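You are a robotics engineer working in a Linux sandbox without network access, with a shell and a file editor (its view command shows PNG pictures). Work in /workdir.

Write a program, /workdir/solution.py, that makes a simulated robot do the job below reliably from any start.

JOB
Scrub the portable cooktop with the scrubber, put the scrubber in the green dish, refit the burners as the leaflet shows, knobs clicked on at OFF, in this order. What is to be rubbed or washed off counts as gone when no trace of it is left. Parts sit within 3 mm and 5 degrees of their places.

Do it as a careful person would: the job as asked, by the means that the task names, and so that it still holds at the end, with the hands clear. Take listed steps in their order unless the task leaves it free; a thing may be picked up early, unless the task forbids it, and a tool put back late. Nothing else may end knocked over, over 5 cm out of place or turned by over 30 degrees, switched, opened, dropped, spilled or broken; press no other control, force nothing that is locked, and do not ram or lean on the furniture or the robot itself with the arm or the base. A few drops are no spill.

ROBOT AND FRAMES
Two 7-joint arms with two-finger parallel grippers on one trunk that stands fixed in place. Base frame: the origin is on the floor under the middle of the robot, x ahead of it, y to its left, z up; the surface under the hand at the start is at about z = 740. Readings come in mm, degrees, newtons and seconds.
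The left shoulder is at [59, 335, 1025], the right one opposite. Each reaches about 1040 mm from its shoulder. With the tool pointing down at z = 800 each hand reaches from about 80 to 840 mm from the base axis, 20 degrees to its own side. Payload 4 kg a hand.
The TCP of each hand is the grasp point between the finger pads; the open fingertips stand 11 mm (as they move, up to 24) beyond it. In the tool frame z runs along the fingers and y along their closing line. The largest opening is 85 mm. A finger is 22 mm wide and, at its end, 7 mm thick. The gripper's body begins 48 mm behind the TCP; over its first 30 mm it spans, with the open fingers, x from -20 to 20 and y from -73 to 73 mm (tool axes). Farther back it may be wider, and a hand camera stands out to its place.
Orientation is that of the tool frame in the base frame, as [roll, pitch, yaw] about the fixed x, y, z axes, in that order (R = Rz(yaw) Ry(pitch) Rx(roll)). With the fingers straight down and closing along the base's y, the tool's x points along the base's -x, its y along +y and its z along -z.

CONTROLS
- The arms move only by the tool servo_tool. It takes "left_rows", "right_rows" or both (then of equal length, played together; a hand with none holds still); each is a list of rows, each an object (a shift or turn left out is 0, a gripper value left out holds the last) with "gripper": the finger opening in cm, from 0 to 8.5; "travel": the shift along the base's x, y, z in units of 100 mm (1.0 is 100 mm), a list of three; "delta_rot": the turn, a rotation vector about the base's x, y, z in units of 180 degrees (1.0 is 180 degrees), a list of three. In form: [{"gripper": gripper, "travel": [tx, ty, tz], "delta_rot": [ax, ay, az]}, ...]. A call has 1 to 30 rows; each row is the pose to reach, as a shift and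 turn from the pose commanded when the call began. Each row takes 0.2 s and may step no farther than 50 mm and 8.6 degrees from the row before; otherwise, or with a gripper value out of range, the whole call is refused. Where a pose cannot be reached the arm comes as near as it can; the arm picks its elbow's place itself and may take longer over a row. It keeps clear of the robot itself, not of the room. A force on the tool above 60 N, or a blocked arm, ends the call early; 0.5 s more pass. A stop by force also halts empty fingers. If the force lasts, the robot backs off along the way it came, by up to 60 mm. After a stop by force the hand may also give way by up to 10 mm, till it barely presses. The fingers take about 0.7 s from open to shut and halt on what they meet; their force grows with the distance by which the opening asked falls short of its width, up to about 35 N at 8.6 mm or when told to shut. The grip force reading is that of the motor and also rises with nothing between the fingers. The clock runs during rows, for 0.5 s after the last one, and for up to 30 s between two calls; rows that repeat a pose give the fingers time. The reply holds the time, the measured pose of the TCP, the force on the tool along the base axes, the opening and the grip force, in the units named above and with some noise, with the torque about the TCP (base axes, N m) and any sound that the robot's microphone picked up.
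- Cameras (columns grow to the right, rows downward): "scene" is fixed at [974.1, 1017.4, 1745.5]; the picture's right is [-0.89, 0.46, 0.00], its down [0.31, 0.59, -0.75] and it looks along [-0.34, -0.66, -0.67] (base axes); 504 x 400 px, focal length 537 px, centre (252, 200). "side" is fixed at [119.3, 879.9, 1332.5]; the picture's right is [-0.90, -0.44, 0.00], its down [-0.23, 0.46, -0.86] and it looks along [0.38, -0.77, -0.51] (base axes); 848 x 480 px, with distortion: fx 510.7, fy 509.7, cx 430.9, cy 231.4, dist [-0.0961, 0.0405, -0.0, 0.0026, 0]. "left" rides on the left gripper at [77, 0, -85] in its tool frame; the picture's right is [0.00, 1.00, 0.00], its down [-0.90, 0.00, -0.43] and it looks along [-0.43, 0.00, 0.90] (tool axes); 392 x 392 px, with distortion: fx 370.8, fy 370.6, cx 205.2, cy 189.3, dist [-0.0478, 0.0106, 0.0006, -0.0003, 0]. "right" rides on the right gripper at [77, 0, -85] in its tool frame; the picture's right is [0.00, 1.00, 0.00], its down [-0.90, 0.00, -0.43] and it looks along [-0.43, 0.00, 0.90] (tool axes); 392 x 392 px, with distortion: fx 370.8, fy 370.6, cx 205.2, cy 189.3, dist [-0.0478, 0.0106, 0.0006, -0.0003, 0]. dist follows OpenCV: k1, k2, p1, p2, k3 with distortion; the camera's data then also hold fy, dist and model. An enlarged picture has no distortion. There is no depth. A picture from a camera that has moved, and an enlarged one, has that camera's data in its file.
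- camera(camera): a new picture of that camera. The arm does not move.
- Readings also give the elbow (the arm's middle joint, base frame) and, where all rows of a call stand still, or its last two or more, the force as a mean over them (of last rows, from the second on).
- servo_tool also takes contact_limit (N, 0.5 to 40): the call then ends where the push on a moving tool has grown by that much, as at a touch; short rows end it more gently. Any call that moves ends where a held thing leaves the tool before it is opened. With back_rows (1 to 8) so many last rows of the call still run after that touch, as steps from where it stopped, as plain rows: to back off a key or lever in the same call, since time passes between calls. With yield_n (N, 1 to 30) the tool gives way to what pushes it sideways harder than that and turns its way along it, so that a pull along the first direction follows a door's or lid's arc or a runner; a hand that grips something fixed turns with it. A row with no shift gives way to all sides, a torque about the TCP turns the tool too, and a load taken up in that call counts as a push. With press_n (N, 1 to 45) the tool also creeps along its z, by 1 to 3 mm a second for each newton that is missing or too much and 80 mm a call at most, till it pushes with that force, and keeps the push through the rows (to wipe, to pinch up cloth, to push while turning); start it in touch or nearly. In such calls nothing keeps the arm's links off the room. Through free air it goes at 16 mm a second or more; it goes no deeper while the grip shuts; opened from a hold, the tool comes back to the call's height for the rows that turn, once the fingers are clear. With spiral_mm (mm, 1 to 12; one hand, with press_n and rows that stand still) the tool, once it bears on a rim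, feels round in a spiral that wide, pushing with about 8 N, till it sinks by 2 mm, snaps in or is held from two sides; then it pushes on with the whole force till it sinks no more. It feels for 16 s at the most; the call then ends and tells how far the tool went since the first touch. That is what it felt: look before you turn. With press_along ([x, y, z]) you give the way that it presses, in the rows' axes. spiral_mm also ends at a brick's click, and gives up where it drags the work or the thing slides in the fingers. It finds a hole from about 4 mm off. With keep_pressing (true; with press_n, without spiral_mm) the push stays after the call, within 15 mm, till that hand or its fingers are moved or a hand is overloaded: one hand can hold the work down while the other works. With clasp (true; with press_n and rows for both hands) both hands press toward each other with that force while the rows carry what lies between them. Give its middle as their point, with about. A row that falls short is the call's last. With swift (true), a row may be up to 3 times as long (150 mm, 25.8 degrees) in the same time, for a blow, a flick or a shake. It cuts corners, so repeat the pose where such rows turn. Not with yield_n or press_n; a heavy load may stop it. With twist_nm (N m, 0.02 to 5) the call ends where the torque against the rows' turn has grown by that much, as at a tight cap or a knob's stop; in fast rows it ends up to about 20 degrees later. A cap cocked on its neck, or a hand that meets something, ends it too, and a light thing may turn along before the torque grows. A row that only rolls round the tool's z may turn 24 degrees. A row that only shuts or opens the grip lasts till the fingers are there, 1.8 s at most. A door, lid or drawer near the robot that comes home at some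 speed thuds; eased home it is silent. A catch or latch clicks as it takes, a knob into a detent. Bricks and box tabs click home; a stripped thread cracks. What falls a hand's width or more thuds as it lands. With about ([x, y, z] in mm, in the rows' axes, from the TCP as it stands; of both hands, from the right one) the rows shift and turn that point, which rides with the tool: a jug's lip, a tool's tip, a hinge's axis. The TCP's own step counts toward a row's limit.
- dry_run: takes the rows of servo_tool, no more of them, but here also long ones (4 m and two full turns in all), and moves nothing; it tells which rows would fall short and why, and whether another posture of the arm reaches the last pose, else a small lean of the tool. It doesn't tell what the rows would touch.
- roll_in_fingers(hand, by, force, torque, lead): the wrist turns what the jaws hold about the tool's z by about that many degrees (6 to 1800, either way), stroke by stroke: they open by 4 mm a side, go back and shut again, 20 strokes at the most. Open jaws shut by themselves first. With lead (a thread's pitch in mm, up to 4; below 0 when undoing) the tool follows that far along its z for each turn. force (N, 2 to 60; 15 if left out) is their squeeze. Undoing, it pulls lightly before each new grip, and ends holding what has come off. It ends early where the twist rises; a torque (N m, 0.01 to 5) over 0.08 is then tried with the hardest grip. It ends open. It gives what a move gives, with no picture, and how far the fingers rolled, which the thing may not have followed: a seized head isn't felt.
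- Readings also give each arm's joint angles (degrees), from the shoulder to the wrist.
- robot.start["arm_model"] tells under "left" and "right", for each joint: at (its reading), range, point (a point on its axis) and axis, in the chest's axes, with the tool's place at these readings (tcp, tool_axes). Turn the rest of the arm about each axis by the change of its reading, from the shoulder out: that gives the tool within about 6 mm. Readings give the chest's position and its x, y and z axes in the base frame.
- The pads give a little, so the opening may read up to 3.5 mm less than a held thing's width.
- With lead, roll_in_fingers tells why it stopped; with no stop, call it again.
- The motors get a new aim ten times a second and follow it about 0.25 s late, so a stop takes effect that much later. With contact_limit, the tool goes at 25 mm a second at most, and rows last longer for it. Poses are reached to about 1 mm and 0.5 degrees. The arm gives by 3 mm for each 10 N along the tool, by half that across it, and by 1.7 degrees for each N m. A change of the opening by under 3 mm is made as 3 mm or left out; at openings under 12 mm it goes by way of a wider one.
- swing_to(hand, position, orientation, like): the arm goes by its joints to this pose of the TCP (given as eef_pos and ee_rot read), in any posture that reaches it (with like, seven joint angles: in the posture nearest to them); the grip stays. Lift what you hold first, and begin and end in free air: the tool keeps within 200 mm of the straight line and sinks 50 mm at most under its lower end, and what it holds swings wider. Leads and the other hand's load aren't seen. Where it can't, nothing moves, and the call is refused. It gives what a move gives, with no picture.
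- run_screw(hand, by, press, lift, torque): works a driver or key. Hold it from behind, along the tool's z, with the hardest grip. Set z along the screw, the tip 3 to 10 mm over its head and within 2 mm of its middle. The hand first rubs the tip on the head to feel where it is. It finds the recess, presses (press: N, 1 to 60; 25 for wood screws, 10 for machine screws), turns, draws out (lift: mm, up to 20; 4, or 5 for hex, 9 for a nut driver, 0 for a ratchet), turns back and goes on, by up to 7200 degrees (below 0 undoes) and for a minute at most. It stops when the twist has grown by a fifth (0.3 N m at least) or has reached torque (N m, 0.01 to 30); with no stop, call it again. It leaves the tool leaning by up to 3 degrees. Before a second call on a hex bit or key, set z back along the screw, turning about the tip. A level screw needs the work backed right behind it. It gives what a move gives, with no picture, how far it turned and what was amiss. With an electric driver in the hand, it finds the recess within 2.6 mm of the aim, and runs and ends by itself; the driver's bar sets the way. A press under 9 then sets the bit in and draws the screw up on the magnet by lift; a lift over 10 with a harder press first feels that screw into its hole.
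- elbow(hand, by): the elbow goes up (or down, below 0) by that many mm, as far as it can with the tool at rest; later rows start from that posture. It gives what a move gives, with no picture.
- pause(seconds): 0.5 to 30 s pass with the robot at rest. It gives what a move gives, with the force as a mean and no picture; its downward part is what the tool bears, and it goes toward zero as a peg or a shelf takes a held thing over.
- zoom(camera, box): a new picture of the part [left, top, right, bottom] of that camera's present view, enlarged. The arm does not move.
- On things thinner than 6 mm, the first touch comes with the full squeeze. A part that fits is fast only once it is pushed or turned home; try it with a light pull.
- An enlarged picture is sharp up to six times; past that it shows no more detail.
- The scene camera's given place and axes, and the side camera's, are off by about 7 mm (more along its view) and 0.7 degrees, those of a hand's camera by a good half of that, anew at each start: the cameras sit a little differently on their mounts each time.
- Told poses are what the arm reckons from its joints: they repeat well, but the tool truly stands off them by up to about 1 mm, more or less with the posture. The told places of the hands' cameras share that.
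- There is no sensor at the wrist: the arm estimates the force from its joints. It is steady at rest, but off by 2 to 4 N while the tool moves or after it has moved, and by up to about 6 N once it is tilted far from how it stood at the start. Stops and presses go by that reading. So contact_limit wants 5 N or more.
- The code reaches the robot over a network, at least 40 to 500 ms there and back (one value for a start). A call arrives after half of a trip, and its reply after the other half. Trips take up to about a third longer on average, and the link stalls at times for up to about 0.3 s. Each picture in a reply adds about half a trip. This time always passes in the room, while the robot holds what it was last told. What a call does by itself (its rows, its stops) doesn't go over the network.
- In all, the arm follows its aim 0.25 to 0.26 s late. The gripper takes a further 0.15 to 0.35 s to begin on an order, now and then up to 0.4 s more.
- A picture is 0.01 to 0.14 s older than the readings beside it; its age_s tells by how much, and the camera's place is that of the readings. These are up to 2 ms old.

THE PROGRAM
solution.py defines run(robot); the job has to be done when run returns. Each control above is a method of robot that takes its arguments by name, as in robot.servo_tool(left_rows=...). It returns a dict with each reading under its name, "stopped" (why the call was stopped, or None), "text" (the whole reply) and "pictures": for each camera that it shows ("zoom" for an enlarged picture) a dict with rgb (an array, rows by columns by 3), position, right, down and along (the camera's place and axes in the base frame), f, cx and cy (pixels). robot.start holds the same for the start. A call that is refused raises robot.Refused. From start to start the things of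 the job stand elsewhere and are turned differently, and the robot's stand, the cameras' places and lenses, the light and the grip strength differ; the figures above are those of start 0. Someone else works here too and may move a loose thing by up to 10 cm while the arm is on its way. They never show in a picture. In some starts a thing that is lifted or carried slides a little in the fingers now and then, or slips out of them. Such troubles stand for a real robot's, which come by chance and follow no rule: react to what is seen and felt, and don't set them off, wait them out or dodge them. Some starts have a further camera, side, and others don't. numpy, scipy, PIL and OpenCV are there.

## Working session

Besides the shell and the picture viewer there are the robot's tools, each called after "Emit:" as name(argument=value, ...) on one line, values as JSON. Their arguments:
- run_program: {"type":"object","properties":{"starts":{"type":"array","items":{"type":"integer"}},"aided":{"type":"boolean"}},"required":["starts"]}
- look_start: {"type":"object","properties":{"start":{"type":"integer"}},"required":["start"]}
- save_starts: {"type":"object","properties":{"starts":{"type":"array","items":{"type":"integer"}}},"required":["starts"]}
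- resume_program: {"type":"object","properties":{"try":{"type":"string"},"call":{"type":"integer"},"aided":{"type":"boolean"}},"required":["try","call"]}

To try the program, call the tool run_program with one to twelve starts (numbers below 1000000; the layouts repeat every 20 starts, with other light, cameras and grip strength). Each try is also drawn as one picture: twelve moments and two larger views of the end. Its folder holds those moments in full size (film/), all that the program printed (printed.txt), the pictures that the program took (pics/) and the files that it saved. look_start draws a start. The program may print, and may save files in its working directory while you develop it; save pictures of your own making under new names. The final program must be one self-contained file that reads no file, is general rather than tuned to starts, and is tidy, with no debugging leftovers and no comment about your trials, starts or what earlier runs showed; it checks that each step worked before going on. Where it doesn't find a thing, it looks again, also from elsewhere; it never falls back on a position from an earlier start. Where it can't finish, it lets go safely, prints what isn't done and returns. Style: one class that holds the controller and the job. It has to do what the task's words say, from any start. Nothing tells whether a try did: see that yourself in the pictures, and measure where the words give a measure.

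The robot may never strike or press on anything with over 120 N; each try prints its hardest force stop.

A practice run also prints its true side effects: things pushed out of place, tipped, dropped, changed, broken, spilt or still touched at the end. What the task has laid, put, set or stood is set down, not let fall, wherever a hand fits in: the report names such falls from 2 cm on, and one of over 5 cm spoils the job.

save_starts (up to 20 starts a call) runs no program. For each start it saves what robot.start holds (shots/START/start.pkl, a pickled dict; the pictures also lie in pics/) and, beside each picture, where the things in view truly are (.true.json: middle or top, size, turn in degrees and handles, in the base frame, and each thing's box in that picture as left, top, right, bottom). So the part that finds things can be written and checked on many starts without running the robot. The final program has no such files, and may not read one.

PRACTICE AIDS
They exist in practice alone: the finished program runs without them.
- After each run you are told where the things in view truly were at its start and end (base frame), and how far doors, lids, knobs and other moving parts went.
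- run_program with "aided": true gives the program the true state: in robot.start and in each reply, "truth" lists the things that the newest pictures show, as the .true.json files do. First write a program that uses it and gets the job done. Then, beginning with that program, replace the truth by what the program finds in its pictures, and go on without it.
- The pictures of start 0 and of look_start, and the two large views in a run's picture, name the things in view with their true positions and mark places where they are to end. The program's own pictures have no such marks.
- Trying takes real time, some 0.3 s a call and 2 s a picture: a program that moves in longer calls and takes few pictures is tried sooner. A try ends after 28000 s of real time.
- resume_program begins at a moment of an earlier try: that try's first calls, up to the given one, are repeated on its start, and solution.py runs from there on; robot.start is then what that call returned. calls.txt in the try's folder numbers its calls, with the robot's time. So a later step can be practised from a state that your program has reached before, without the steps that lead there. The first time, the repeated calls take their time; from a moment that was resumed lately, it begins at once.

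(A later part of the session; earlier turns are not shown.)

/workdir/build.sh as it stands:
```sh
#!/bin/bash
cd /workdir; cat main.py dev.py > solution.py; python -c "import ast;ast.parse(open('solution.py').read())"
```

```bash
cd /workdir && sed -n 520,960p main.py
```

```text
        steepness = np.sqrt(slopes[0] ** 2 + slopes[1] ** 2 + .06 ** 2)
        size = int(radius / CELL) + 2
        offsets = np.mgrid[-size:size + 1, -size:size + 1].astype(np.float32) * CELL
        r = np.hypot(*offsets) + 1e-6
        weights = np.clip(1 - abs(r - radius) / CELL, 0, 1)
        return -sum(cv2.filter2D(slope / steepness, -1, offset / r * weights / weights.sum())
                    for slope, offset in zip(slopes, offsets))

    @staticmethod
    def peaks(score, floor, count):
        score, found = score.copy(), []
        while len(found) < count and score.max() > floor:
            row, column = np.unravel_index(score.argmax(), score.shape)
            found.append((CORNER + CELL * np.array([row, column]), score[row, column]))
            cv2.circle(score, (int(column), int(row)), int(30 / CELL), 0, -1)
        return found

    def find_cooktop(self, hand):
        """Find the cooktop by its two light burner dishes."""
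        spots = [(480, 60), (480, 220 * SIDE[hand]), (600, 0), (400, -60 * SIDE[hand])]
        for x, y in spots:
            view = self.look_at(hand, (x, y, TABLE))
            grey = np.log(self.overhead(view, view.image.mean(2), GLASS + 5) + 4)
            dishes = [xy for xy, _ in self.peaks(self.roundness(grey, 62), .4, 4)]
            guesses = [frame((*(a + b) / 2, GLASS), np.degrees(np.arctan2(b[0] - a[0], a[1] - b[1])))
                       for a, b in permutations(dishes, 2) if abs(norm(a - b) - 200) < 14]
            fits = [self.fit([view], COOKTOP, [guess], (5, 5, 16, 0, 0, 2)) for guess in guesses]
            found = max(fits, key=lambda found: found.match, default=None)
            if found and found.match > (.5 if self.fitted else .68):
                before, self.cooktop = self.cooktop, raised(found.pose, GLASS - found.pose[2, 3])
                for thing in self.fitted:
                    thing.pose = self.cooktop @ inv(before) @ thing.pose
                return
        raise RuntimeError('the cooktop was not found')

    def find_leaflet(self, hand):
        x, y = transform(self.cooktop, (-35, 0, 0))[:2]
        for aside in (0, 80 * SIDE[hand]):
            view = self.look_at(hand, (x + 190, y + aside, TABLE))
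            found = self.fit([view], LEAFLET, [frame((x + 330, y, TABLE))], (100, 130, 0, 0, 0, 25))
            if found.match > .55:
                self.leaflet = placed(LEAFLET, found.pose)
                return

    def calibrate(self, hand):
        """Find how the camera sits on the hand, and its colour cast, from four views of the cooktop."""
        side = SIDE[hand]
        near = max((self.cooktop @ SITES[name][1] for name in ('large burner', 'small burner')),
                   key=lambda pose: side * pose[1, 3])[:3, 3] + (0, 0, 110)
        far = np.array([480, self.cooktop[1, 3], GLASS + 220])
        views = []
        for position, yaw in ((far, 90), (near, 90), (near, 270), (far, 270)):
            x, y, _ = position - SHOULDER[hand]
            self.travel(hand, frame(position, np.degrees(np.arctan2(y, x)) + yaw * side) @ DOWN, OPEN)
            views.append(self.look(hand))

        def misses(x):
            mount, pose = MOUNT @ nudges(x[:6])[0], start @ frame((x[6], x[7], 0), x[8])
            errors = [x[:6] / (40, 40, 60, 5, 5, 5)]
            for view, found in zip(views, fits):
                view.pose = view.tool @ mount
                pixels = self.project(view, transform(pose, found.points))
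                errors.append(((pixels - found.pixels) * found.normals).sum(1) * found.weight)
            return np.concatenate(errors)

        start, cooktop = self.cooktop, self.cooktop
        for span in ((18, 18, 18, 1, 1, 1.5), (2, 2, 2, .5, .5, .5)):
            fits = [self.fit([view], COOKTOP, [cooktop], span) for view in views]
            if min(found.match for found in fits) < .55:
                self.cooktop = None
                raise RuntimeError('the cooktop is not where it was')
            x = least_squares(misses, np.zeros(9), loss='soft_l1', f_scale=.4).x
            cooktop = start @ frame((x[6], x[7], 0), x[8])
        self.mount[hand], self.cooktop = MOUNT @ nudges(x[:6])[0], cooktop
        metal = transform(frame(near - (0, 0, 110)), edges([disc(48, 6, 6.1)], 3.)[0])
        self.white[hand] = np.median(np.concatenate([
            self.sample(view.image, self.project(view, metal))[self.sample(view.free, self.project(view, metal)) > .99]
            for view in views]), 0)

    def redness(self, view, knob):
        """How much redder than its bar the knob's mark is."""
        points = transform(knob, [(x, 0, 27.6) for x in (6, 9, 12, -6, -9, -12)])
        red = self.sample(self.tones(view).red, self.project(view, points))
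        return red[:3].mean() - red[3:].mean()

    def measure(self, view, name, guesses, span):
        """Fit a lying thing. A knob is told from its own half turn by the red mark."""
        found = self.fit([view], KINDS[name].shape, guesses, span)
        if name == 'knob' and self.redness(view, found.pose) < 0:
            found = self.fit([view], KNOB, [found.pose @ frame(yaw=180)], np.minimum(span, 3))
        return found

    def scan(self, view):
        """Bring the list of loose things up to date with what the view shows."""
        def ramp(value, low, high):
            return np.clip((value - low) / (high - low), 0, 1)

        t = self.tones(view)
        colours = {'gold': ramp(t.warm, .5, .8) * ramp(t.green, .1, .2), 'blue': ramp(t.warm, -.3, -.6),
                   'green': ramp(t.green, .12, .22) * ramp(t.warm, .5, .3), 'white': ramp(t.light, -.6, .9) * 2.5,
                   'black': ramp(t.light, -.4, -.8) * ramp(abs(t.warm), .5, .3)}
        body = placed(COOKTOP_BODY, self.cooktop)
        seen = []
        for (name, sort), level in product(KINDS.items(), (TABLE, GLASS)):
            grid = self.overhead(view, colours[sort.colour], level + sort.waist)
            score = self.roundness(grid, sort.radius)
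            if sort.hole:
                score = (score - self.roundness(grid, sort.hole)) / 2
            for xy, roundness in self.peaks(score, .55, 6):
                foot = np.array([[*xy, GLASS - 10]])
                sight = np.linspace((*xy, level + sort.waist), view.pose[:3, 3], 60)
                if ((distance(body, foot)[0] < 0) != (level == GLASS) or distance(self.leaflet, sight).min() < 0
                        or any(apart(thing.pose, frame(foot[0])) < 30 and thing.name == name for thing in self.fitted)):
                    continue
                yaws = range(0, sort.period, 30)
                found = self.measure(view, name, [frame((*xy, level), yaw) for yaw in yaws],
                                     (7, 7, 0, 0, 0, 15 * (len(yaws) > 1)))
                if self.credible(view, name, found, roundness):
                    seen.append(Record(name=name, pose=found.pose, score=roundness * found.match))
        kept = [thing for thing in self.loose if not self.in_view(view, thing)]
        self.loose = []
        for thing in sorted(seen, key=lambda thing: -thing.score) + kept:
            if all(apart(thing.pose, other.pose) > 25 for other in self.loose):
                self.loose.append(thing)

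    def credible(self, view, name, found, roundness):
        if name == 'knob':
            scale = view.focal / norm(found.pose[:3, 3] - view.pose[:3, 3])
            return found.match > .68 if scale < 1.1 else found.match > .55 and self.redness(view, found.pose) > .15
        return found.match > .5 and roundness > (.72 if 'cap' in name else .6)

    def in_view(self, view, thing):
        points = transform(thing.pose, edges(self.bulk(thing.name), 10.)[0])
        return self.sample(view.beyond, self.project(view, points)).mean() > .85

    def forget(self, thing):
        self.loose = [other for other in self.loose if other is not thing]

    def nearest(self, name, pose):
        things = [thing for thing in self.loose if thing.name == name]
        return min(things, key=lambda thing: apart(thing.pose, pose) - 300 * thing.score, default=None)

    def survey(self, spots, wanted=None):
        """Look over the bench from above these spots, until the wanted kind of thing shows up."""
        for x, y in spots:
            hand = self.held.hand if self.held else 'left' if y > self.cooktop[1, 3] - 50 else 'right'
            self.scan(self.look_at(hand, (x, y, TABLE)))
            if any(thing.name == wanted for thing in self.loose):
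                return

    def find(self, name, near):
        """The thing of this kind that lies nearest to a pose. If none is known, search for it."""
        if not self.nearest(name, near):
            x, y = transform(self.cooktop, (-35, 0, 0))[:2]
            spots = [(x + dx, y + dy) for dx in (170, -20) for dy in (430, 230, 0, -230, -400)]
            last = (near if self.lost is None else self.lost)[:2, 3]
            self.survey([last] + sorted(spots, key=lambda spot: norm(spot - last)), name)
        if not self.nearest(name, near):
            raise RuntimeError(f'the {name} was not found')
        return self.nearest(name, near)

    # ------------------------------------------------------------ taking and setting down

    def plan_grasp(self, thing, seats):
        """The easiest hand, grip (the part's pose in the tool) and pose of the part for taking it to a seat."""
        sort = KINDS[thing.name]
        obstacles = self.obstacles(but=thing)
        plans = []
        for hand, grip in product(SIDE, turned(sort.grip, 180 if thing.name == 'knob' else 360)):
            later = min(self.strain(hand, raised(seat, 40) @ inv(grip)) for seat in seats)
            if self.strain(hand, thing.pose @ inv(grip)) < 1e5:
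                plans += [(later + self.cost(hand, pose @ inv(grip), sort.width + 22, obstacles), hand, grip, pose)
                          for pose in turned(thing.pose, sort.period)]
        if not plans:
            self.forget(thing)
            raise RuntimeError(f'the {thing.name} is out of reach')
        return min(plans, key=lambda plan: plan[0])[1:]

    def take(self, name, seats):
        """Pick up the thing of this kind that lies nearest to the seats, unless it is in hand already."""
        if self.held:
            return
        sort = KINDS[name]
        thing = self.find(name, seats[0])
        for _ in range(4):
            hand, grip, pose = self.plan_grasp(thing, seats)
            self.travel(hand, raised(pose, 125) @ inv(grip), OPEN)
            self.scan(self.look(hand))
            thing = self.find(name, pose)
            if apart(thing.pose, pose) < 20:
                break
        hand, grip, pose = self.plan_grasp(thing, seats)
        self.travel(hand, raised(pose, 125) @ inv(grip), min(sort.width + 22, OPEN))
        if not self.move(hand, raised(pose, 40) @ inv(grip)):
            raise RuntimeError(f'the way down to the {name} is blocked')
        view = self.look(hand, placed(self.bulk(name), pose))
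        found = self.measure(view, name, [pose], (6, 6, 6, 0, 0, 8 * (sort.period > 15)))
        if found.match < .45 or abs(wrap(heading(found.pose) - heading(pose))) > 20:
            raise RuntimeError(f'the {name} is no longer where it was')
        if not self.move(hand, found.pose @ inv(grip), step=5, contact_limit=8):
            if self.tool(hand)[2, 3] > (found.pose @ inv(grip))[2, 3] + 2.5:
                raise RuntimeError(f'the fingers met something beside the {name}')
        self.jaws(hand, 0)
        if abs(self.width(hand) - sort.width) > 3.5:
            raise RuntimeError(f'the fingers did not close on the {name} as they should')
        self.forget(thing)
        self.lost = None
        self.held = Record(name=name, hand=hand, grip=grip, origin=self.aim[hand], failures=0)
        self.move(hand, raised(self.aim[hand], 20), step=7)
        self.check_hold()

    def check_hold(self):
        if self.held and abs(self.width(self.held.hand) - KINDS[self.held.name].width) > 4:
            name, self.lost, self.held = self.held.name, self.tool(self.held.hand), None
            raise RuntimeError(f'the {name} slipped out of the fingers')

    def measure_grip(self, view):
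        """See how the held part sits in the fingers now."""
        shape, guess = KINDS[self.held.name].shape, view.tool @ self.held.grip
        found = self.fit([view], shape, [guess], (2.5, 1.5, 2.5, 0, .5, 0))
        slid = self.fit([view], shape, [guess], (12, .7, 12, 0, 24 * (self.held.name != 'scrubber'), 0))
        if slid.match > found.match + .05:
            found = slid
        if found.match < .4:
            raise RuntimeError(f'the {self.held.name} is not seen in the fingers')
        self.held.grip = inv(view.tool) @ found.pose

    def measure_site(self, view, shape, pose):
        """See where the place for the held part truly is."""
        others = [part for thing in self.fitted for part in placed(KINDS[thing.name].shape, thing.pose)]
        return self.fit([view], shape, [pose], (4, 4, 1, 0, 0, 0), others + self.load(view.tool))

    def line_up(self, shape, site, seats):
        """Hold the part over its site and look at both. Gives the best of the seats (in the site's axes) as seen."""
        hand, name = self.held.hand, self.held.name
        obstacles = [part for part in self.obstacles() if apart(part[2], site) > 5]
        seat = min(seats, key=lambda seat: self.cost(hand, site @ seat @ inv(self.held.grip),
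                                                    KINDS[name].width + 14, obstacles))
        self.travel(hand, raised(site @ seat, 38) @ inv(self.held.grip))
        view = self.look(hand, placed(shape, site) + self.load(self.tool(hand)))
        self.check_hold()
        self.measure_grip(view)
        found = self.measure_site(view, shape, site)
        return found.pose @ seat if found.match > .45 else None

    def lower(self, seat):
        """Lower the held part till it touches. Gives how far above the seat that is."""
        hand, goal = self.held.hand, seat @ inv(self.held.grip)
        self.move(hand, raised(goal, 15), step=15)
        self.check_hold()
        self.move(hand, raised(goal, -4), step=3, contact_limit=6)
        self.check_hold()
        return self.tool(hand)[2, 3] - goal[2, 3]

    def press(self, seat, **options):
        """Press the held knob down. True if it was heard to click on."""
        hand = self.held.hand
        self.play(hand, [self.aim[hand]] * 10, press_n=25, **options)
        return 'snap' in self.reading['text']

    def release(self):
        hand, width = self.held.hand, KINDS[self.held.name].width
        self.held = None
        self.jaws(hand, width + 14)
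        self.rise(hand, 70)
        return hand

    def put_back(self):
        """Set the held part down where it came from."""
        held = self.held
        self.travel(held.hand, raised(held.origin, 30))
        self.move(held.hand, raised(held.origin, -10), step=4, contact_limit=6)
        self.loose.append(Record(name=held.name, pose=self.tool(held.hand) @ held.grip, score=1.))
        self.release()

    def recover(self):
        """After a mishap: get the hands up and clear. A part that has failed twice is set down for a new grip."""
        for hand in self.busy:
            if not self.held:
                self.jaws(hand, min(self.width(hand) + 16, OPEN))
            self.rise(hand, np.clip(TRAVEL + 60 - self.tool(hand)[2, 3], 0, 150))
        self.check_hold()
        if self.held:
            self.held.failures += 1
            if self.held.failures >= 2:
                self.put_back()

    # ------------------------------------------------------------ the job

    def prepare(self):
        for hand in sorted(self.busy, reverse=True):
            self.park(hand)
        self.find_cooktop('left')
        self.find_leaflet('left')
        for hand, side in SIDE.items():
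            self.calibrate(hand)
            x, y = transform(self.cooktop, (-35, 0, 0))[:2]
            self.survey([(x + 60, y + 360 * side)])

    def stains(self):
        """Points on the glass, in the cooktop's axes, that look soiled from several places (reflections shift)."""
        u, v = np.mgrid[-169:83, -184:185]
        points = np.dstack([u, v, 0 * u]).astype(float)
        soiled = distance(COOKTOP[1:] + IGNITERS, points.reshape(-1, 3)).reshape(u.shape) > 8
        front = soiled & (u < -55) & (abs(v) < 100)
        sightings = np.zeros(u.shape)
        hand = max(self.busy, default='right')
        for spot in ((-115, 40), (-115, -40), (-115, 0), (-70, 70), (-70, -70), (-160, 0)):
            view = self.look_at(hand, transform(self.cooktop, (*spot, 0)), 370)
            found = self.fit([view], COOKTOP, [self.cooktop], (4, 4, 2, 0, 0, 1))
            if found.match < .5:
                self.find_cooktop(hand)
                raise RuntimeError('the cooktop is not where it was')
            self.cooktop = raised(found.pose, GLASS - found.pose[2, 3])
            pixels = self.project(view, transform(found.pose, points))
            seen = self.sample(view.beyond, pixels) > .99
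            warm = self.sample(self.tones(view).warm, pixels)
            marks = (warm > .3) | (warm - median_filter(warm, 11) > .09)
            soiled &= ~seen | binary_dilation(marks)
            sightings += seen
            if sightings[front].min() >= 2:
                break
        return points[soiled & (sightings >= 2)]

    @staticmethod
    def lanes(stains):
        """A way to and fro over the stains and round them that keeps the pad on the glass, off burners and stems."""
        low, high = stains.min(0) - 20, stains.max(0) + 20
        ends = np.clip([low[0], high[0]], -153, 66)
        corners = []
        for index, u in enumerate(np.linspace(*ends, int(np.ptp(ends) / 15) + 2)):
            room = 100 - np.sqrt(max(0, 93 ** 2 - u ** 2))
            corners += [(u, v, 0) for v in np.clip([low[1], high[1]], -room, room)[::(-1) ** index]]
        return corners

    def rub(self, stains):
        """Rub the held scrubber over the stains, there and back."""
        hand, corners = self.held.hand, self.lanes(stains)
        seat = min(turned(self.cooktop @ frame(corners[0]), 180),
                   key=lambda seat: self.cost(hand, seat @ inv(self.held.grip), 22, self.leaflet))
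        self.travel(hand, raised(seat, 38) @ inv(self.held.grip))
        self.measure_grip(self.look(hand, self.load(self.tool(hand))))
        if abs(self.lower(seat)) > 5:
            raise RuntimeError('the scrubber did not come down on the glass')
        self.play(hand, [self.aim[hand]] * 3, press_n=15)
        stops = [frame(transform(self.cooktop, corner) - seat[:3, 3]) @ self.aim[hand]
                 for corner in corners + corners[-2::-1]]
        through = self.play(hand, [pose for a, b in zip(stops, stops[1:]) for pose in self.line(hand, a, b, 24)],
                            press_n=15)
        self.rise(hand, 40)
        self.check_hold()
        if not through:
            raise RuntimeError('the scrubbing was stopped')

    def scrub(self):
        if not self.held:
            self.soiled = np.r_[self.stains(), FRONT]
        self.take('scrubber', turned(self.cooktop @ frame((-120, 0, 0)), 180))
        self.rub(self.soiled)

    def check_glass(self):
        """With the scrubber out of the way, look for marks and scrub again while there are any."""
        if self.held or len(self.stains()) >= 3:
            self.scrub()
            self.stow_scrubber()
            raise RuntimeError('marks were still seen on the glass')

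    def stow_scrubber(self):
        dish = self.find('dish', self.cooktop)
        seats = turned(frame((0, 0, DISH_FLOOR)), 15)
        self.take('scrubber', [dish.pose @ seat for seat in seats])
        seat = self.line_up(KINDS['dish'].shape, dish.pose, seats)
        if seat is None:
            self.forget(dish)
            self.survey([dish.pose[:2, 3]])
            raise RuntimeError('the dish is no longer where it was')
        if abs(self.lower(seat)) > 6:
            raise RuntimeError('the scrubber did not come down on the floor of the dish')
        hand = self.release()
        self.confirm(hand, 'scrubber', seat, 10)

    def confirm(self, hand, name, seat, slack):
        """Check by a picture that the part that was let go sits on its seat."""
        sort = KINDS[name]
        view = self.look(hand, placed(self.bulk(name), seat))
        found = self.measure(view, name, [seat], (5, 5, 5, 0, 0, 8 * (sort.period > 15)))
        error = difference(found.pose, seat)
        if found.match < .4 or norm(error[:2]) > slack or abs(error[2]) > slack + 1 or abs(error[5]) > 2 * slack:
            self.loose.append(Record(name=name, pose=found.pose, score=1.))
            raise RuntimeError(f'the {name} does not sit as it should')
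        return found.pose

    def refit(self, name, site, seat):
        shape, place = SITES[site]
        seats = turned(seat, KINDS[name].period)
        self.take(name, [self.cooktop @ place @ seat for seat in seats])
        hand = self.held.hand
        seat = self.line_up(shape, self.cooktop @ place, seats)
        if seat is None:
            self.find_cooktop(hand)
            raise RuntimeError(f'the {site} is not where it was')
        height = self.lower(seat)
        if name == 'knob':
            if not (self.press(seat) or self.press(seat, spiral_mm=2.5)):
                raise RuntimeError('the knob did not click on')
        elif abs(height) > 2.5:
            raise RuntimeError(f'the {name} did not drop into its seat')
        self.release()
        self.fitted.append(Record(name=name, pose=self.confirm(hand, name, seat, 2)))

    def attempt(self, title, step, *arguments):
        for again in range(8):
            try:
                if again:
                    self.recover()
                step(*arguments)
                return True
            except (RuntimeError, self.robot.Refused) as trouble:
                print(f'{title}: {trouble}')
        return False

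    def finish(self):
        """Put back whatever is still held, and take the hands away."""
        if self.held:
            self.put_back()
        for hand in list(self.busy):
            self.park(hand)

    def run(self):
        steps = [('look over the bench', self.prepare), ('scrub the cooktop', self.scrub),
                 ('put the scrubber in the dish', self.stow_scrubber), ('leave no marks', self.check_glass)]
        steps += [(f'fit the {name} on the {site}', self.refit, name, site, seat) for name, site, seat in ASSEMBLY]
        while steps and self.attempt(*steps[0]):
            steps.pop(0)
        self.attempt('take the hands away', self.finish)
        print('Not done: ' + '; '.join(step[0] for step in steps) if steps else 'The job is done.')


def run(robot):
    CooktopJob(robot).run()
```

```bash
cd /workdir && cat b1.py drops.py rp.py ed.py lg.sh sv.py x1.py
```

```text
import main as M, rp, cv2, numpy as np, sys, time, pickle
from main import *
from mont import mont
from drops import drops
def case(i):
    run,name,n,mid,t=drops()[i]
    vs=list(rp.views(run,M,lambda s:n<=s['n']<=n+9))[:3]
    return name,np.array(mid),t,vs[0][1],[v for _,_,v in vs]
def tilt(P): return np.degrees(np.arccos(np.clip(P[2,2],-1,1)))
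def examine(J,views,name,point):
    sort=KINDS[name]; others=placed(COOKTOP_BODY,raised(J.cooktop,-3))
    body=[part for part in sort.shape if not part[1]]
    corners=edges(sort.shape,8.)[0]; middle=frame((0,0,-sort.waist))
    tilts=(0,15,30,45,180) if name=='support' else range(0,181,20)
    turns=[frame(yaw=yaw,pitch=t)@middle for t in tilts for yaw in np.arange(0,360,360/(1+int(18*np.sin(np.radians(t)))))]
    guesses=[frame((*point[:2],level-transform(T,corners)[:,2].min()))@T for T in turns for level in point[2:]]
    r=sort.radius*.5
    f=J.fit(views,body,guesses,(r,r,r,5,5,0),others,keep=12,fineness=8.5)
    flip=inv(middle)@frame(roll=180)@middle
    spin=range(0,min(sort.period,180),15)
    g=J.fit(views,sort.shape,[f.pose@F@frame(yaw=a) for F in (np.eye(4),flip) for a in spin],(3,3,3,5,5,7*(len(spin)>1)),others,keep=6,fineness=10)
    return f,g
if __name__=='__main__':
    ims=[]; rng=np.random.default_rng(0)
    for i in ([int(a) for a in sys.argv[2:]] or range(len(drops()))):
        name,mid,t,J,vs=case(i); t0=time.time()
        pt=np.r_[mid[:2]+rng.uniform(-1,1,2)*KINDS[name].radius*.25, TABLE if t[2][0]<780 else GLASS+4]
        f,g=examine(J,vs[1:],name,pt)
        c=transform(g.pose,(0,0,KINDS[name].height/2))
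        print(i,name,'tilt',t[0],round(tilt(f.pose)),round(tilt(g.pose)),'err',round(norm(c-mid),1),'match',round(f.match,2),round(g.match,2),round(time.time()-t0,1),'' if norm(c-mid)<3 and abs(t[0]-tilt(g.pose))<6 else '<<<<',flush=True)
        ims+=[rp.draw(J,v,M,[(KINDS[name].shape,g.pose,(0,255,0))],k=1) for v in vs[1:]]
    cv2.imwrite(sys.argv[1],mont(ims,4,.85))
import glob,re
def drops(pat='runs/014*'):
    out=[]
    for d in sorted(glob.glob(pat)):
        for l in open(d+'/log.txt'):
            m=re.match(r'PRINT DROP (.*?) (\d+) (\[.*?\]) (\[.*?\]) (\[.*\])',l)
            if m: out.append((d[5:],m[1],int(m[2]),eval(m[4]),eval(m[5])[0]))
    return out
if __name__=='__main__':
    import rp,cv2,numpy as np
    from mont import mont
    ims=[]
    for i,(run,name,n,mid,t) in enumerate(drops()):
        sn=rp.snapshots(run); pics=sorted(glob.glob(rp.folder(run)+'/pics/*_zoom.png'))
        k=[j for j,s in enumerate(sn) if s['n']>n][0]
        im=(255*(cv2.imread(pics[k])/255.)**.7).astype(np.uint8); im=cv2.resize(im,(196,196),interpolation=cv2.INTER_AREA)
        cv2.putText(im,f"{i} {name} t{t[0]} z{t[2][0]:.0f}",(3,12),0,.42,(0,0,255),1); ims.append(im)
    cv2.imwrite('v/a.png',mont(ims,7,1))
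"""offline access to recorded runs"""
import pickle, glob, copy, sys, os, importlib.util, io, contextlib
import numpy as np, cv2
from types import SimpleNamespace as Record
def folder(run): return sorted(glob.glob(f'runs/{run}*'))[0]
def snapshots(run):
    d = folder(run)
    if os.path.exists(d + '/snap.pkl'): return pickle.load(open(d + '/snap.pkl', 'rb'))
    st, calls = pickle.load(open(d + '/rec.pkl', 'rb'))
    pics = iter(sorted(glob.glob(d + '/pics/*_zoom.png')))
    spec = importlib.util.spec_from_file_location('sol', d + '/solution.py'); m = importlib.util.module_from_spec(spec); spec.loader.exec_module(m)
    class R:
        class Refused(Exception): pass
        start = st; n = 0
        def __getattr__(s, name):
            def call(**kw):
                nm, k, r = calls[R.n]; R.n += 1
                assert nm == name
                if isinstance(r, str): raise R.Refused(r)
                if name == 'zoom': r = copy.deepcopy(r); r['pictures']['zoom']['rgb'] = cv2.imread(next(pics))[..., ::-1]
                return r
            return call
    snaps = []
    f = m.CooktopJob.develop
    def develop(self, view, picture, width):
        snaps.append(dict(n=R.n, who=sys._getframe(2).f_code.co_name + '<' + sys._getframe(3).f_code.co_name, view=copy.deepcopy(vars(view)), width=width, picture={k: v for k, v in picture.items() if k != 'rgb'},
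                          state=copy.deepcopy({k: v for k, v in vars(self).items() if k not in ('robot', 'reading')})))
        return f(self, view, picture, width)
    m.CooktopJob.develop = develop
    try:
        with contextlib.redirect_stdout(io.StringIO()): m.CooktopJob(R()).run()
    except Exception as e: print('replay ended', repr(e)[:80])
    pickle.dump(snaps, open(d + '/snap.pkl', 'wb'))
    return snaps
def views(run, M, want=None):
    """yield (snap, job, view)"""
    d = folder(run); pics = sorted(glob.glob(d + '/pics/*_zoom.png'))
    st = pickle.load(open(d + '/rec.pkl', 'rb'))[0]
    for s, p in zip(snapshots(run), pics):
        if want and not want(s): continue
        J = M.CooktopJob(Record(start=st)); vars(J).update(copy.deepcopy(s['state']))
        s['file'] = p
        v = J.develop(Record(**s['view']), dict(s['picture'], rgb=cv2.imread(p)[..., ::-1]), s['width'])
        v.raw = cv2.imread(p)
        yield s, J, v
def one(run, M, n): return next(views(run, M, lambda s: s['n'] == n))
def draw(J, v, M, items, k=2, gamma=.7):
    im = cv2.resize((255 * (v.raw / 255.) ** gamma).astype(np.uint8), None, fx=k, fy=k, interpolation=cv2.INTER_CUBIC)
    for shape, pose, col in items:
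        o = J.visible(v, M.edges(shape, 2.), shape, pose, ())
        for p in J.project(v, M.transform(pose, o[0])):
            x, y = ((p + .5) * k - .5).round().astype(int)
            if 0 <= x < im.shape[1] and 0 <= y < im.shape[0]: cv2.circle(im, (x, y), 1, col, -1)
    return im
if __name__ == '__main__':
    for r in sys.argv[1:]: print(r, len(snapshots(r)))
s=open('main.py').read()
def rep(a,b):
    global s
    assert s.count(a)==1,(s.count(a),a)
    s=s.replace(a,b)
def between(a,b,new):
    global s
    i=s.index(a); j=s.index(b,i+1); s=s[:i]+new+s[j:]
def save(): open('main.py','w').write(s)
#!/bin/bash
# compact view of a run's log: lg.sh run [from to]
d=$(ls -d runs/$1* | head -1)
sed -E 's/\["stopped in row ([0-9]+) \((left|right) hand\): the force on the tool changed.*/TOUCH\1/; s/play<//; s/, /,/g; s/ q \[[-0-9,]*\]//' $d/log.txt | grep -v -E ' zoom |^    loose' | cut -c1-${W:-200} | awk -v a=${2:-0} -v b=${3:-99999} '/^#/{n=substr($1,2)+0} n>=a && n<=b'
# sv.py cols scale run:n ...   montage of the recorded zoom pictures by my call number
import sys,glob,cv2,numpy as np,rp
from mont import mont
ims=[]
for a in sys.argv[3:]:
    run,ns=a.split(':'); d=rp.folder(run); pics=sorted(glob.glob(d+'/pics/*_zoom.png')); sn=rp.snapshots(run)
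    for n in ns.split(','):
        k=min(range(len(sn)),key=lambda i:abs(sn[i]['n']-int(n)-.4))
        im=(255*(cv2.imread(pics[k])/255.)**.7).astype(np.uint8)
        cv2.putText(im,f"{run[-6:]} #{sn[k]['n']} {sn[k]['who'][:22]}",(3,12),0,.42,(0,255,255),1); ims.append(im)
cv2.imwrite('v/a.png',mont(ims,int(sys.argv[1]),float(sys.argv[2])))

# ---- experiment: let parts go at odd places and take pictures of them
def run(robot):
    rec = _Rec(robot); J = CooktopJob(rec)
    rng = np.random.default_rng(int(abs(robot.start['pictures']['scene']['position'][0] * 1000)))
    TN = {'scrubber': 'scrubber', 'small head': 'small burner head', 'large head': 'large burner head', 'small cap': 'small burner cap', 'large cap': 'large burner cap', 'support': 'pan support', 'knob': 'burner knob'}
    try:
        J.prepare(); dropped = []
        for name in ['small head', 'large head', 'large cap', 'small cap', 'knob', 'knob', 'scrubber', 'support', 'support']:
            try:
                J.loose = [t for t in J.loose if all(norm(t.pose[:2, 3] - d) > 45 for d in dropped)]
                J.take(name, turned(J.cooktop, 45)); hand = J.held.hand; side = SIDE[hand]
                r = KINDS[name].radius
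                v = side * (191 + rng.uniform(-.8, .6) * r) if rng.random() < .45 else side * rng.uniform(20, 170)
                part = J.aim[hand] @ J.held.grip
                goal = J.cooktop @ frame((rng.uniform(-130, 50), v, 70)); goal[:3, :3] = part[:3, :3]
                goal = goal @ inv(J.held.grip)
                J.travel(hand, frame((0, 25 * side, 0)) @ goal); J.held = None
                J.play(hand, [frame((0, (25 - 20 * i) * side, 0)) @ goal for i in range(1, 5)], OPEN)
                at = (goal @ KINDS[name].grip)[:3, 3]
                J.look_at(hand, (at[0], at[1], TABLE))
                tr = [t for t in rec.calls[-1][2]['truth'] if t['name'] == TN[name]]
                mid = min((np.array(t['centre']) for t in tr), key=lambda m: norm(m[:2] - at[:2]) + 1e3 * any(norm(m[:2] - d) < 3 for d in dropped))
                dropped.append(mid[:2]); n0 = len(rec.calls)
                az = np.degrees(np.arctan2(*(mid - SHOULDER[hand])[1::-1]))
                for d in (-60, 60):
                    J.look_at(hand, mid, 260 + r, placed([disc(r * 1.5, -r / 2, r / 2)], frame(mid)), [az + 180 + d], [24])
                print('DROP', name, n0, np.round(at).tolist(), mid.tolist(), [(t['tilt'], t['yaw'], t['foot_top_z']) for t in tr if t['centre'] == mid.tolist()])
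            except (RuntimeError, ValueError) as e:
                print(name, e); J.recover()
    finally:
        st = dict(robot.start); st['pictures'] = {k: {a: b for a, b in p.items() if a != 'rgb'} for k, p in st['pictures'].items()}
        _pk.dump(_SNAP, open('snap.pkl', 'wb')); _pk.dump((st, rec.calls), open('rec.pkl', 'wb')); open('log.txt', 'w').write('\n'.join(_LOG) + '\n')
```

```bash
cd /workdir && ./build.sh && cp main.py main_v3.py && wc -l solution.py && free -m && nproc
```

```text
1012 solution.py
               total        used        free      shared  buff/cache   available
Mem:            3984         321        3580          13         305        3663
Swap:              0           0           0
2
```

Emit:
run_program(starts=[125,126,127,128,129,130,138,142])

```text
start 125: the program ran to its end; ended at 583 s after 291 calls; force stops 0; side effects: none; picture: runs/015_start125/film.png
truly, at the start (base frame, mm): scrubber middle [535.0, -417.0, 762.0], turned 7.0 degrees; portable cooktop middle [413.0, 106.0, 783.0], turned -91.0 degrees; green dish top [582.0, -165.0, 749.0], turned -90.0 degrees; large burner head middle [494.0, 490.0, 755.0], turned -90.0 degrees; large burner cap middle [494.0, 395.0, 752.0], turned -90.0 degrees; pan support middle [375.0, 440.0, 771.0], turned -90.0 degrees; small burner head middle [498.0, -196.0, 755.0], turned 131.0 degrees; small burner cap middle [494.0, -265.0, 752.0], turned -90.0 degrees; pan support middle [375.0, -220.0, 771.0], turned -90.0 degrees; burner knob middle [579.0, 439.0, 758.0], turned -178.0 degrees; burner knob middle [692.0, 376.0, 754.0], turned -146.0 degrees; scrubber tray middle [462.0, -220.0, 745.0], turned -90.0 degrees; green dish middle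 [582.0, -165.0, 752.0], turned -90.0 degrees; knob tray middle [462.0, 440.0, 745.0], turned -90.0 degrees
truly, at the end (base frame, mm): scrubber middle [583.0, -164.0, 771.0], turned 105.0 degrees; portable cooktop middle [413.0, 106.0, 783.0], turned -91.0 degrees; green dish top [582.0, -165.0, 749.0], turned -90.0 degrees; large burner head middle [450.0, 205.0, 822.0], turned -119.0 degrees; large burner cap middle [449.0, 205.0, 835.0], turned -121.0 degrees; pan support middle [449.0, 205.0, 830.0], turned -91.0 degrees; small burner head middle [446.0, 5.0, 822.0], turned 100.0 degrees; small burner cap middle [445.0, 5.0, 835.0], turned -90.0 degrees; pan support middle [445.0, 5.0, 830.0], turned -91.0 degrees; burner knob middle [314.0, -37.0, 820.0], turned -91.0 degrees; burner knob middle [320.0, 253.0, 820.0], turned -91.0 degrees; knob tray middle [462.0, 440.0, 745.0], turned -90.0 degrees; scrubber tray middle [462.0, -220.0, 745.0], turned -90.0 degrees; green dish middle [582.0, -165.0, 752.0], turned -90.0 degrees
fit the large head on the large burner: the large head slipped out of the fingers
fit the knob on the small stem: the fingers did not close on the knob as they should
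The job is done.

start 126: the program ran to its end; ended at 452 s after 250 calls; force stops 0; side effects: none; picture: runs/015_start126/film.png
truly, at the start (base frame, mm): scrubber middle [448.0, -458.0, 762.0], turned -91.0 degrees; portable cooktop middle [480.0, 56.0, 783.0], turned -89.0 degrees; green dish top [582.0, -215.0, 749.0], turned -90.0 degrees; large burner head middle [493.0, 413.0, 755.0], turned 4.0 degrees; large burner cap middle [481.0, 340.0, 752.0], turned -88.0 degrees; pan support middle [360.0, 380.0, 771.0], turned -88.0 degrees; small burner head middle [494.0, -220.0, 755.0], turned -90.0 degrees; small burner cap middle [510.0, -327.0, 752.0], turned 42.0 degrees; pan support middle [375.0, -270.0, 771.0], turned -90.0 degrees; burner knob middle [587.0, 478.0, 758.0], turned 70.0 degrees; burner knob middle [594.0, 319.0, 758.0], turned 39.0 degrees; scrubber tray middle [462.0, -270.0, 745.0], turned -90.0 degrees; green dish middle [582.0, -215.0, 752.0], turned -90.0 degrees; knob tray middle [447.0, 384.0, 745.0], turned -88.0 degrees; portable cooktop leaflet middle [794.0, 118.0, 873.0], turned -101.0 degrees
truly, at the end (base frame, mm): scrubber middle [582.0, -215.0, 771.0], turned -75.0 degrees; portable cooktop middle [480.0, 56.0, 783.0], turned -89.0 degrees; large burner head middle [513.0, 157.0, 822.0], turned -55.0 degrees; large burner cap middle [513.0, 157.0, 835.0], turned -102.0 degrees; pan support middle [512.0, 156.0, 830.0], turned -89.0 degrees; small burner head middle [517.0, -43.0, 822.0], turned -89.0 degrees; small burner cap middle [517.0, -44.0, 835.0], turned 57.0 degrees; pan support middle [516.0, -44.0, 830.0], turned -90.0 degrees; burner knob middle [387.0, -90.0, 820.0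], turned -89.0 degrees; burner knob middle [382.0, 200.0, 820.0], turned -90.0 degrees; knob tray middle [447.0, 384.0, 745.0], turned -88.0 degrees; scrubber tray middle [462.0, -270.0, 745.0], turned -90.0 degrees; green dish middle [582.0, -215.0, 752.0], turned -90.0 degrees
The job is done.

start 127: the program ran to its end; ended at 601 s after 304 calls; force stops 0; side effects: none; picture: runs/015_start127/film.png
truly, at the start (base frame, mm): scrubber middle [693.0, -385.0, 762.0], turned -46.0 degrees; portable cooktop middle [484.0, 109.0, 783.0], turned -85.0 degrees; green dish top [632.0, -165.0, 749.0], turned -90.0 degrees; large burner head middle [549.0, 496.0, 755.0], turned -95.0 degrees; large burner cap middle [541.0, 401.0, 752.0], turned -95.0 degrees; pan support middle [420.0, 424.0, 771.0], turned 0.0 degrees; small burner head middle [544.0, -170.0, 755.0], turned -90.0 degrees; small burner cap middle [544.0, -265.0, 752.0], turned -90.0 degrees; pan support middle [425.0, -220.0, 771.0], turned -90.0 degrees; burner knob middle [638.0, 524.0, 758.0], turned -133.0 degrees; burner knob middle [655.0, 370.0, 758.0], turned 38.0 degrees; knob tray middle [513.0, 449.0, 745.0], turned -95.0 degrees; scrubber tray middle [512.0, -220.0, 745.0], turned -90.0 degrees; green dish middle [632.0, -165.0, 752.0], turned -90.0 degrees; portable cooktop leaflet middle [841.0, 96.0, 873.0], turned -83.0 degrees
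truly, at the end (base frame, mm): scrubber middle [632.0, -164.0, 771.0], turned -75.0 degrees; portable cooktop middle [484.0, 109.0, 783.0], turned -85.0 degrees; green dish top [632.0, -165.0, 749.0], turned -90.0 degrees; large burner head middle [510.0, 212.0, 822.0], turned -120.0 degrees; large burner cap middle [510.0, 212.0, 835.0], turned -120.0 degrees; pan support middle [509.0, 212.0, 830.0], turned 5.0 degrees; small burner head middle [528.0, 12.0, 822.0], turned -85.0 degrees; small burner cap middle [528.0, 12.0, 835.0], turned -85.0 degrees; pan support middle [528.0, 12.0, 830.0], turned -85.0 degrees; burner knob middle [402.0, -44.0, 820.0], turned -85.0 degrees; burner knob middle [376.0, 245.0, 820.0], turned -85.0 degrees; knob tray middle [513.0, 449.0, 745.0], turned -95.0 degrees; scrubber tray middle [512.0, -220.0, 745.0], turned -90.0 degrees; green dish middle [632.0, -165.0, 752.0], turned -90.0 degrees
scrub the cooktop: the scrubber is no longer where it was
The job is done.

start 128: the program ran to its end; ended at 541 s after 269 calls; force stops 0; side effects: none; picture: runs/015_start128/film.png
truly, at the start (base frame, mm): scrubber middle [586.0, -359.0, 766.0], turned 15.0 degrees; portable cooktop middle [471.0, 10.0, 783.0], turned -88.0 degrees; green dish top [589.0, -266.0, 749.0], turned -88.0 degrees; large burner head middle [505.0, 399.0, 755.0], turned 90.0 degrees; large burner cap middle [505.0, 281.0, 752.0], turned 41.0 degrees; pan support middle [378.0, 345.0, 771.0], turned -92.0 degrees; small burner head middle [501.0, -274.0, 755.0], turned -88.0 degrees; small burner cap middle [512.0, -357.0, 752.0], turned -14.0 degrees; pan support middle [384.0, -329.0, 771.0], turned -88.0 degrees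; burner knob middle [597.0, 402.0, 758.0], turned 126.0 degrees; burner knob middle [601.0, 314.0, 758.0], turned 125.0 degrees; scrubber tray middle [471.0, -326.0, 745.0], turned -88.0 degrees; green dish middle [589.0, -266.0, 752.0], turned -88.0 degrees
truly, at the end (base frame, mm): scrubber middle [589.0, -266.0, 771.0], turned 105.0 degrees; portable cooktop middle [471.0, 10.0, 783.0], turned -88.0 degrees; green dish top [589.0, -266.0, 749.0], turned -88.0 degrees; large burner head middle [502.0, 110.0, 822.0], turned 46.0 degrees; large burner cap middle [502.0, 110.0, 835.0], turned 57.0 degrees; pan support middle [501.0, 110.0, 830.0], turned -89.0 degrees; small burner head middle [508.0, -89.0, 822.0], turned -92.0 degrees; small burner cap middle [508.0, -89.0, 835.0], turned 5.0 degrees; pan support middle [508.0, -90.0, 830.0], turned 2.0 degrees; burner knob middle [370.0, 152.0, 820.0], turned -88.0 degrees; burner knob middle [379.0, -138.0, 820.0], turned -88.0 degrees; scrubber tray middle [471.0, -326.0, 745.0], turned -88.0 degrees; knob tray middle [465.0, 342.0, 745.0], turned -92.0 degrees; green dish middle [589.0, -266.0, 752.0], turned -88.0 degrees
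fit the small head on the small burner: the small head is no longer where it was
fit the small cap on the small burner: the small cap did not drop into its seat
The job is done.

start 129: the program ran to its end; ended at 440 s after 260 calls; force stops 0; side effects: none; picture: runs/015_start129/film.png
truly, at the start (base frame, mm): scrubber middle [612.0, -252.0, 766.0], turned 8.0 degrees; portable cooktop middle [418.0, 114.0, 783.0], turned -92.0 degrees; green dish top [592.0, -162.0, 749.0], turned -91.0 degrees; large burner head middle [471.0, 488.0, 755.0], turned -89.0 degrees; large burner cap middle [472.0, 393.0, 752.0], turned -89.0 degrees; pan support middle [353.0, 436.0, 771.0], turned -89.0 degrees; small burner head middle [504.0, -166.0, 755.0], turned -91.0 degrees; small burner cap middle [502.0, -261.0, 752.0], turned -91.0 degrees; pan support middle [384.0, -214.0, 771.0], turned -91.0 degrees; burner knob middle [712.0, 530.0, 754.0], turned 158.0 degrees; burner knob middle [555.0, 474.0, 758.0], turned -144.0 degrees; knob tray middle [440.0, 437.0, 745.0], turned -89.0 degrees; scrubber tray middle [471.0, -215.0, 745.0], turned -91.0 degrees; green dish middle [592.0, -162.0, 752.0], turned -91.0 degrees; portable cooktop leaflet middle [783.0, 151.0, 873.0], turned -107.0 degrees
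truly, at the end (base frame, mm): scrubber middle [593.0, -161.0, 771.0], turned 105.0 degrees; portable cooktop middle [418.0, 114.0, 783.0], turned -92.0 degrees; green dish top [592.0, -162.0, 749.0], turned -91.0 degrees; large burner head middle [455.0, 212.0, 822.0], turned -120.0 degrees; large burner cap middle [455.0, 213.0, 835.0], turned -120.0 degrees; pan support middle [456.0, 212.0, 830.0], turned -91.0 degrees; small burner head middle [449.0, 13.0, 822.0], turned -92.0 degrees; small burner cap middle [449.0, 13.0, 835.0], turned -92.0 degrees; pan support middle [448.0, 13.0, 830.0], turned -91.0 degrees; burner knob middle [317.0, -28.0, 820.0], turned -91.0 degrees; burner knob middle [326.0, 261.0, 820.0], turned -91.0 degrees; knob tray middle [440.0, 437.0, 745.0], turned -89.0 degrees; scrubber tray middle [471.0, -215.0, 745.0], turned -91.0 degrees; green dish middle [592.0, -162.0, 752.0], turned -91.0 degrees
The job is done.

start 130: the program ran to its end; ended at 508 s after 264 calls; force stops 0; side effects: none; picture: runs/015_start130/film.png
truly, at the start (base frame, mm): scrubber middle [639.0, -355.0, 766.0], turned -105.0 degrees; portable cooktop middle [522.0, 57.0, 783.0], turned -90.0 degrees; green dish top [625.0, -227.0, 749.0], turned -93.0 degrees; large burner head middle [544.0, 440.0, 755.0], turned -90.0 degrees; large burner cap middle [544.0, 345.0, 752.0], turned -90.0 degrees; pan support middle [425.0, 390.0, 771.0], turned -90.0 degrees; small burner head middle [535.0, -245.0, 755.0], turned -55.0 degrees; small burner cap middle [533.0, -323.0, 752.0], turned -93.0 degrees; pan support middle [416.0, -272.0, 771.0], turned -93.0 degrees; burner knob middle [549.0, 579.0, 754.0], turned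 170.0 degrees; burner knob middle [611.0, 365.0, 758.0], turned -144.0 degrees; scrubber tray middle [503.0, -276.0, 745.0], turned -93.0 degrees; green dish middle [625.0, -227.0, 752.0], turned -93.0 degrees; knob tray middle [512.0, 390.0, 745.0], turned -90.0 degrees
truly, at the end (base frame, mm): scrubber middle [625.0, -227.0, 771.0], turned -75.0 degrees; portable cooktop middle [522.0, 57.0, 783.0], turned -90.0 degrees; green dish top [625.0, -227.0, 749.0], turned -93.0 degrees; large burner head middle [556.0, 157.0, 822.0], turned -152.0 degrees; large burner cap middle [556.0, 157.0, 835.0], turned -105.0 degrees; pan support middle [556.0, 156.0, 830.0], turned -90.0 degrees; small burner head middle [557.0, -43.0, 822.0], turned -69.0 degrees; small burner cap middle [557.0, -43.0, 835.0], turned -78.0 degrees; pan support middle [556.0, -44.0, 830.0], turned -90.0 degrees; burner knob middle [427.0, -89.0, 820.0], turned -89.0 degrees; burner knob middle [425.0, 201.0, 820.0], turned -89.0 degrees; knob tray middle [512.0, 390.0, 745.0], turned -90.0 degrees; scrubber tray middle [503.0, -276.0, 745.0], turned -93.0 degrees; green dish middle [625.0, -227.0, 752.0], turned -93.0 degrees
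fit the large head on the large burner: the large head is no longer where it was
The job is done.

start 138: the program ran to its end; ended at 477 s after 267 calls; force stops 0; side effects: none; picture: runs/015_start138/film.png
truly, at the start (base frame, mm): scrubber middle [570.0, -407.0, 766.0], turned -64.0 degrees; portable cooktop middle [424.0, -37.0, 783.0], turned -93.0 degrees; green dish top [574.0, -306.0, 749.0], turned -87.0 degrees; large burner head middle [494.0, 340.0, 755.0], turned -90.0 degrees; large burner cap middle [494.0, 245.0, 752.0], turned -90.0 degrees; pan support middle [375.0, 290.0, 771.0], turned -90.0 degrees; small burner head middle [486.0, -315.0, 755.0], turned -87.0 degrees; small burner cap middle [491.0, -410.0, 752.0], turned -87.0 degrees; pan support middle [370.0, -371.0, 771.0], turned -87.0 degrees; burner knob middle [604.0, 357.0, 758.0], turned 81.0 degrees; burner knob middle [575.0, 272.0, 758.0], turned 134.0 degrees; knob tray middle [462.0, 290.0, 745.0], turned -90.0 degrees; scrubber tray middle [457.0, -367.0, 745.0], turned -87.0 degrees; portable cooktop leaflet middle [793.0, -22.0, 873.0], turned -104.0 degrees; green dish middle [574.0, -306.0, 752.0], turned -87.0 degrees
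truly, at the end (base frame, mm): scrubber middle [574.0, -306.0, 771.0], turned -90.0 degrees; portable cooktop middle [424.0, -37.0, 783.0], turned -93.0 degrees; green dish top [574.0, -306.0, 749.0], turned -87.0 degrees; large burner head middle [464.0, 61.0, 822.0], turned -124.0 degrees; large burner cap middle [464.0, 61.0, 835.0], turned -110.0 degrees; pan support middle [463.0, 61.0, 830.0], turned -3.0 degrees; small burner head middle [453.0, -139.0, 822.0], turned -75.0 degrees; small burner cap middle [453.0, -140.0, 835.0], turned -61.0 degrees; pan support middle [454.0, -140.0, 830.0], turned -3.0 degrees; burner knob middle [321.0, -177.0, 820.0], turned -93.0 degrees; burner knob middle [336.0, 112.0, 820.0], turned -93.0 degrees; scrubber tray middle [457.0, -367.0, 745.0], turned -87.0 degrees; green dish middle [574.0, -306.0, 752.0], turned -87.0 degrees; knob tray middle [462.0, 290.0, 745.0], turned -90.0 degrees
fit the large cap on the large burner: the large cap did not drop into its seat
The job is done.

start 142: the program ran to its end; ended at 488 s after 272 calls; force stops 0; side effects: none; picture: runs/015_start142/film.png
truly, at the start (base frame, mm): scrubber middle [601.0, -293.0, 766.0], turned -143.0 degrees; portable cooktop middle [447.0, 113.0, 783.0], turned -94.0 degrees; green dish top [581.0, -160.0, 749.0], turned -87.0 degrees; large burner head middle [494.0, 490.0, 755.0], turned -90.0 degrees; large burner cap middle [494.0, 395.0, 752.0], turned -90.0 degrees; pan support middle [375.0, 440.0, 771.0], turned -90.0 degrees; small burner head middle [494.0, -170.0, 755.0], turned -87.0 degrees; small burner cap middle [499.0, -265.0, 752.0], turned -87.0 degrees; pan support middle [378.0, -226.0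, 771.0], turned -87.0 degrees; burner knob middle [557.0, 525.0, 758.0], turned 74.0 degrees; burner knob middle [597.0, 418.0, 758.0], turned 95.0 degrees; green dish middle [581.0, -160.0, 752.0], turned -87.0 degrees; scrubber tray middle [465.0, -222.0, 745.0], turned -87.0 degrees; knob tray middle [462.0, 440.0, 745.0], turned -90.0 degrees; portable cooktop leaflet middle [769.0, 58.0, 873.0], turned -89.0 degrees
truly, at the end (base frame, mm): scrubber middle [581.0, -159.0, 771.0], turned -75.0 degrees; portable cooktop middle [447.0, 113.0, 783.0], turned -94.0 degrees; large burner head middle [488.0, 210.0, 822.0], turned -122.0 degrees; large burner cap middle [488.0, 210.0, 835.0], turned -124.0 degrees; pan support middle [474.0, 11.0, 830.0], turned -94.0 degrees; small burner head middle [474.0, 11.0, 822.0], turned -91.0 degrees; small burner cap middle [474.0, 11.0, 835.0], turned -90.0 degrees; pan support middle [487.0, 209.0, 830.0], turned 86.0 degrees; burner knob middle [341.0, -25.0, 820.0], turned -94.0 degrees; burner knob middle [361.0, 264.0, 820.0], turned -94.0 degrees; knob tray middle [462.0, 440.0, 745.0], turned -90.0 degrees; scrubber tray middle [465.0, -222.0, 745.0], turned -87.0 degrees; green dish middle [581.0, -160.0, 752.0], turned -87.0 degrees
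fit the support on the small burner: the support slipped out of the fingers
The job is done.
```

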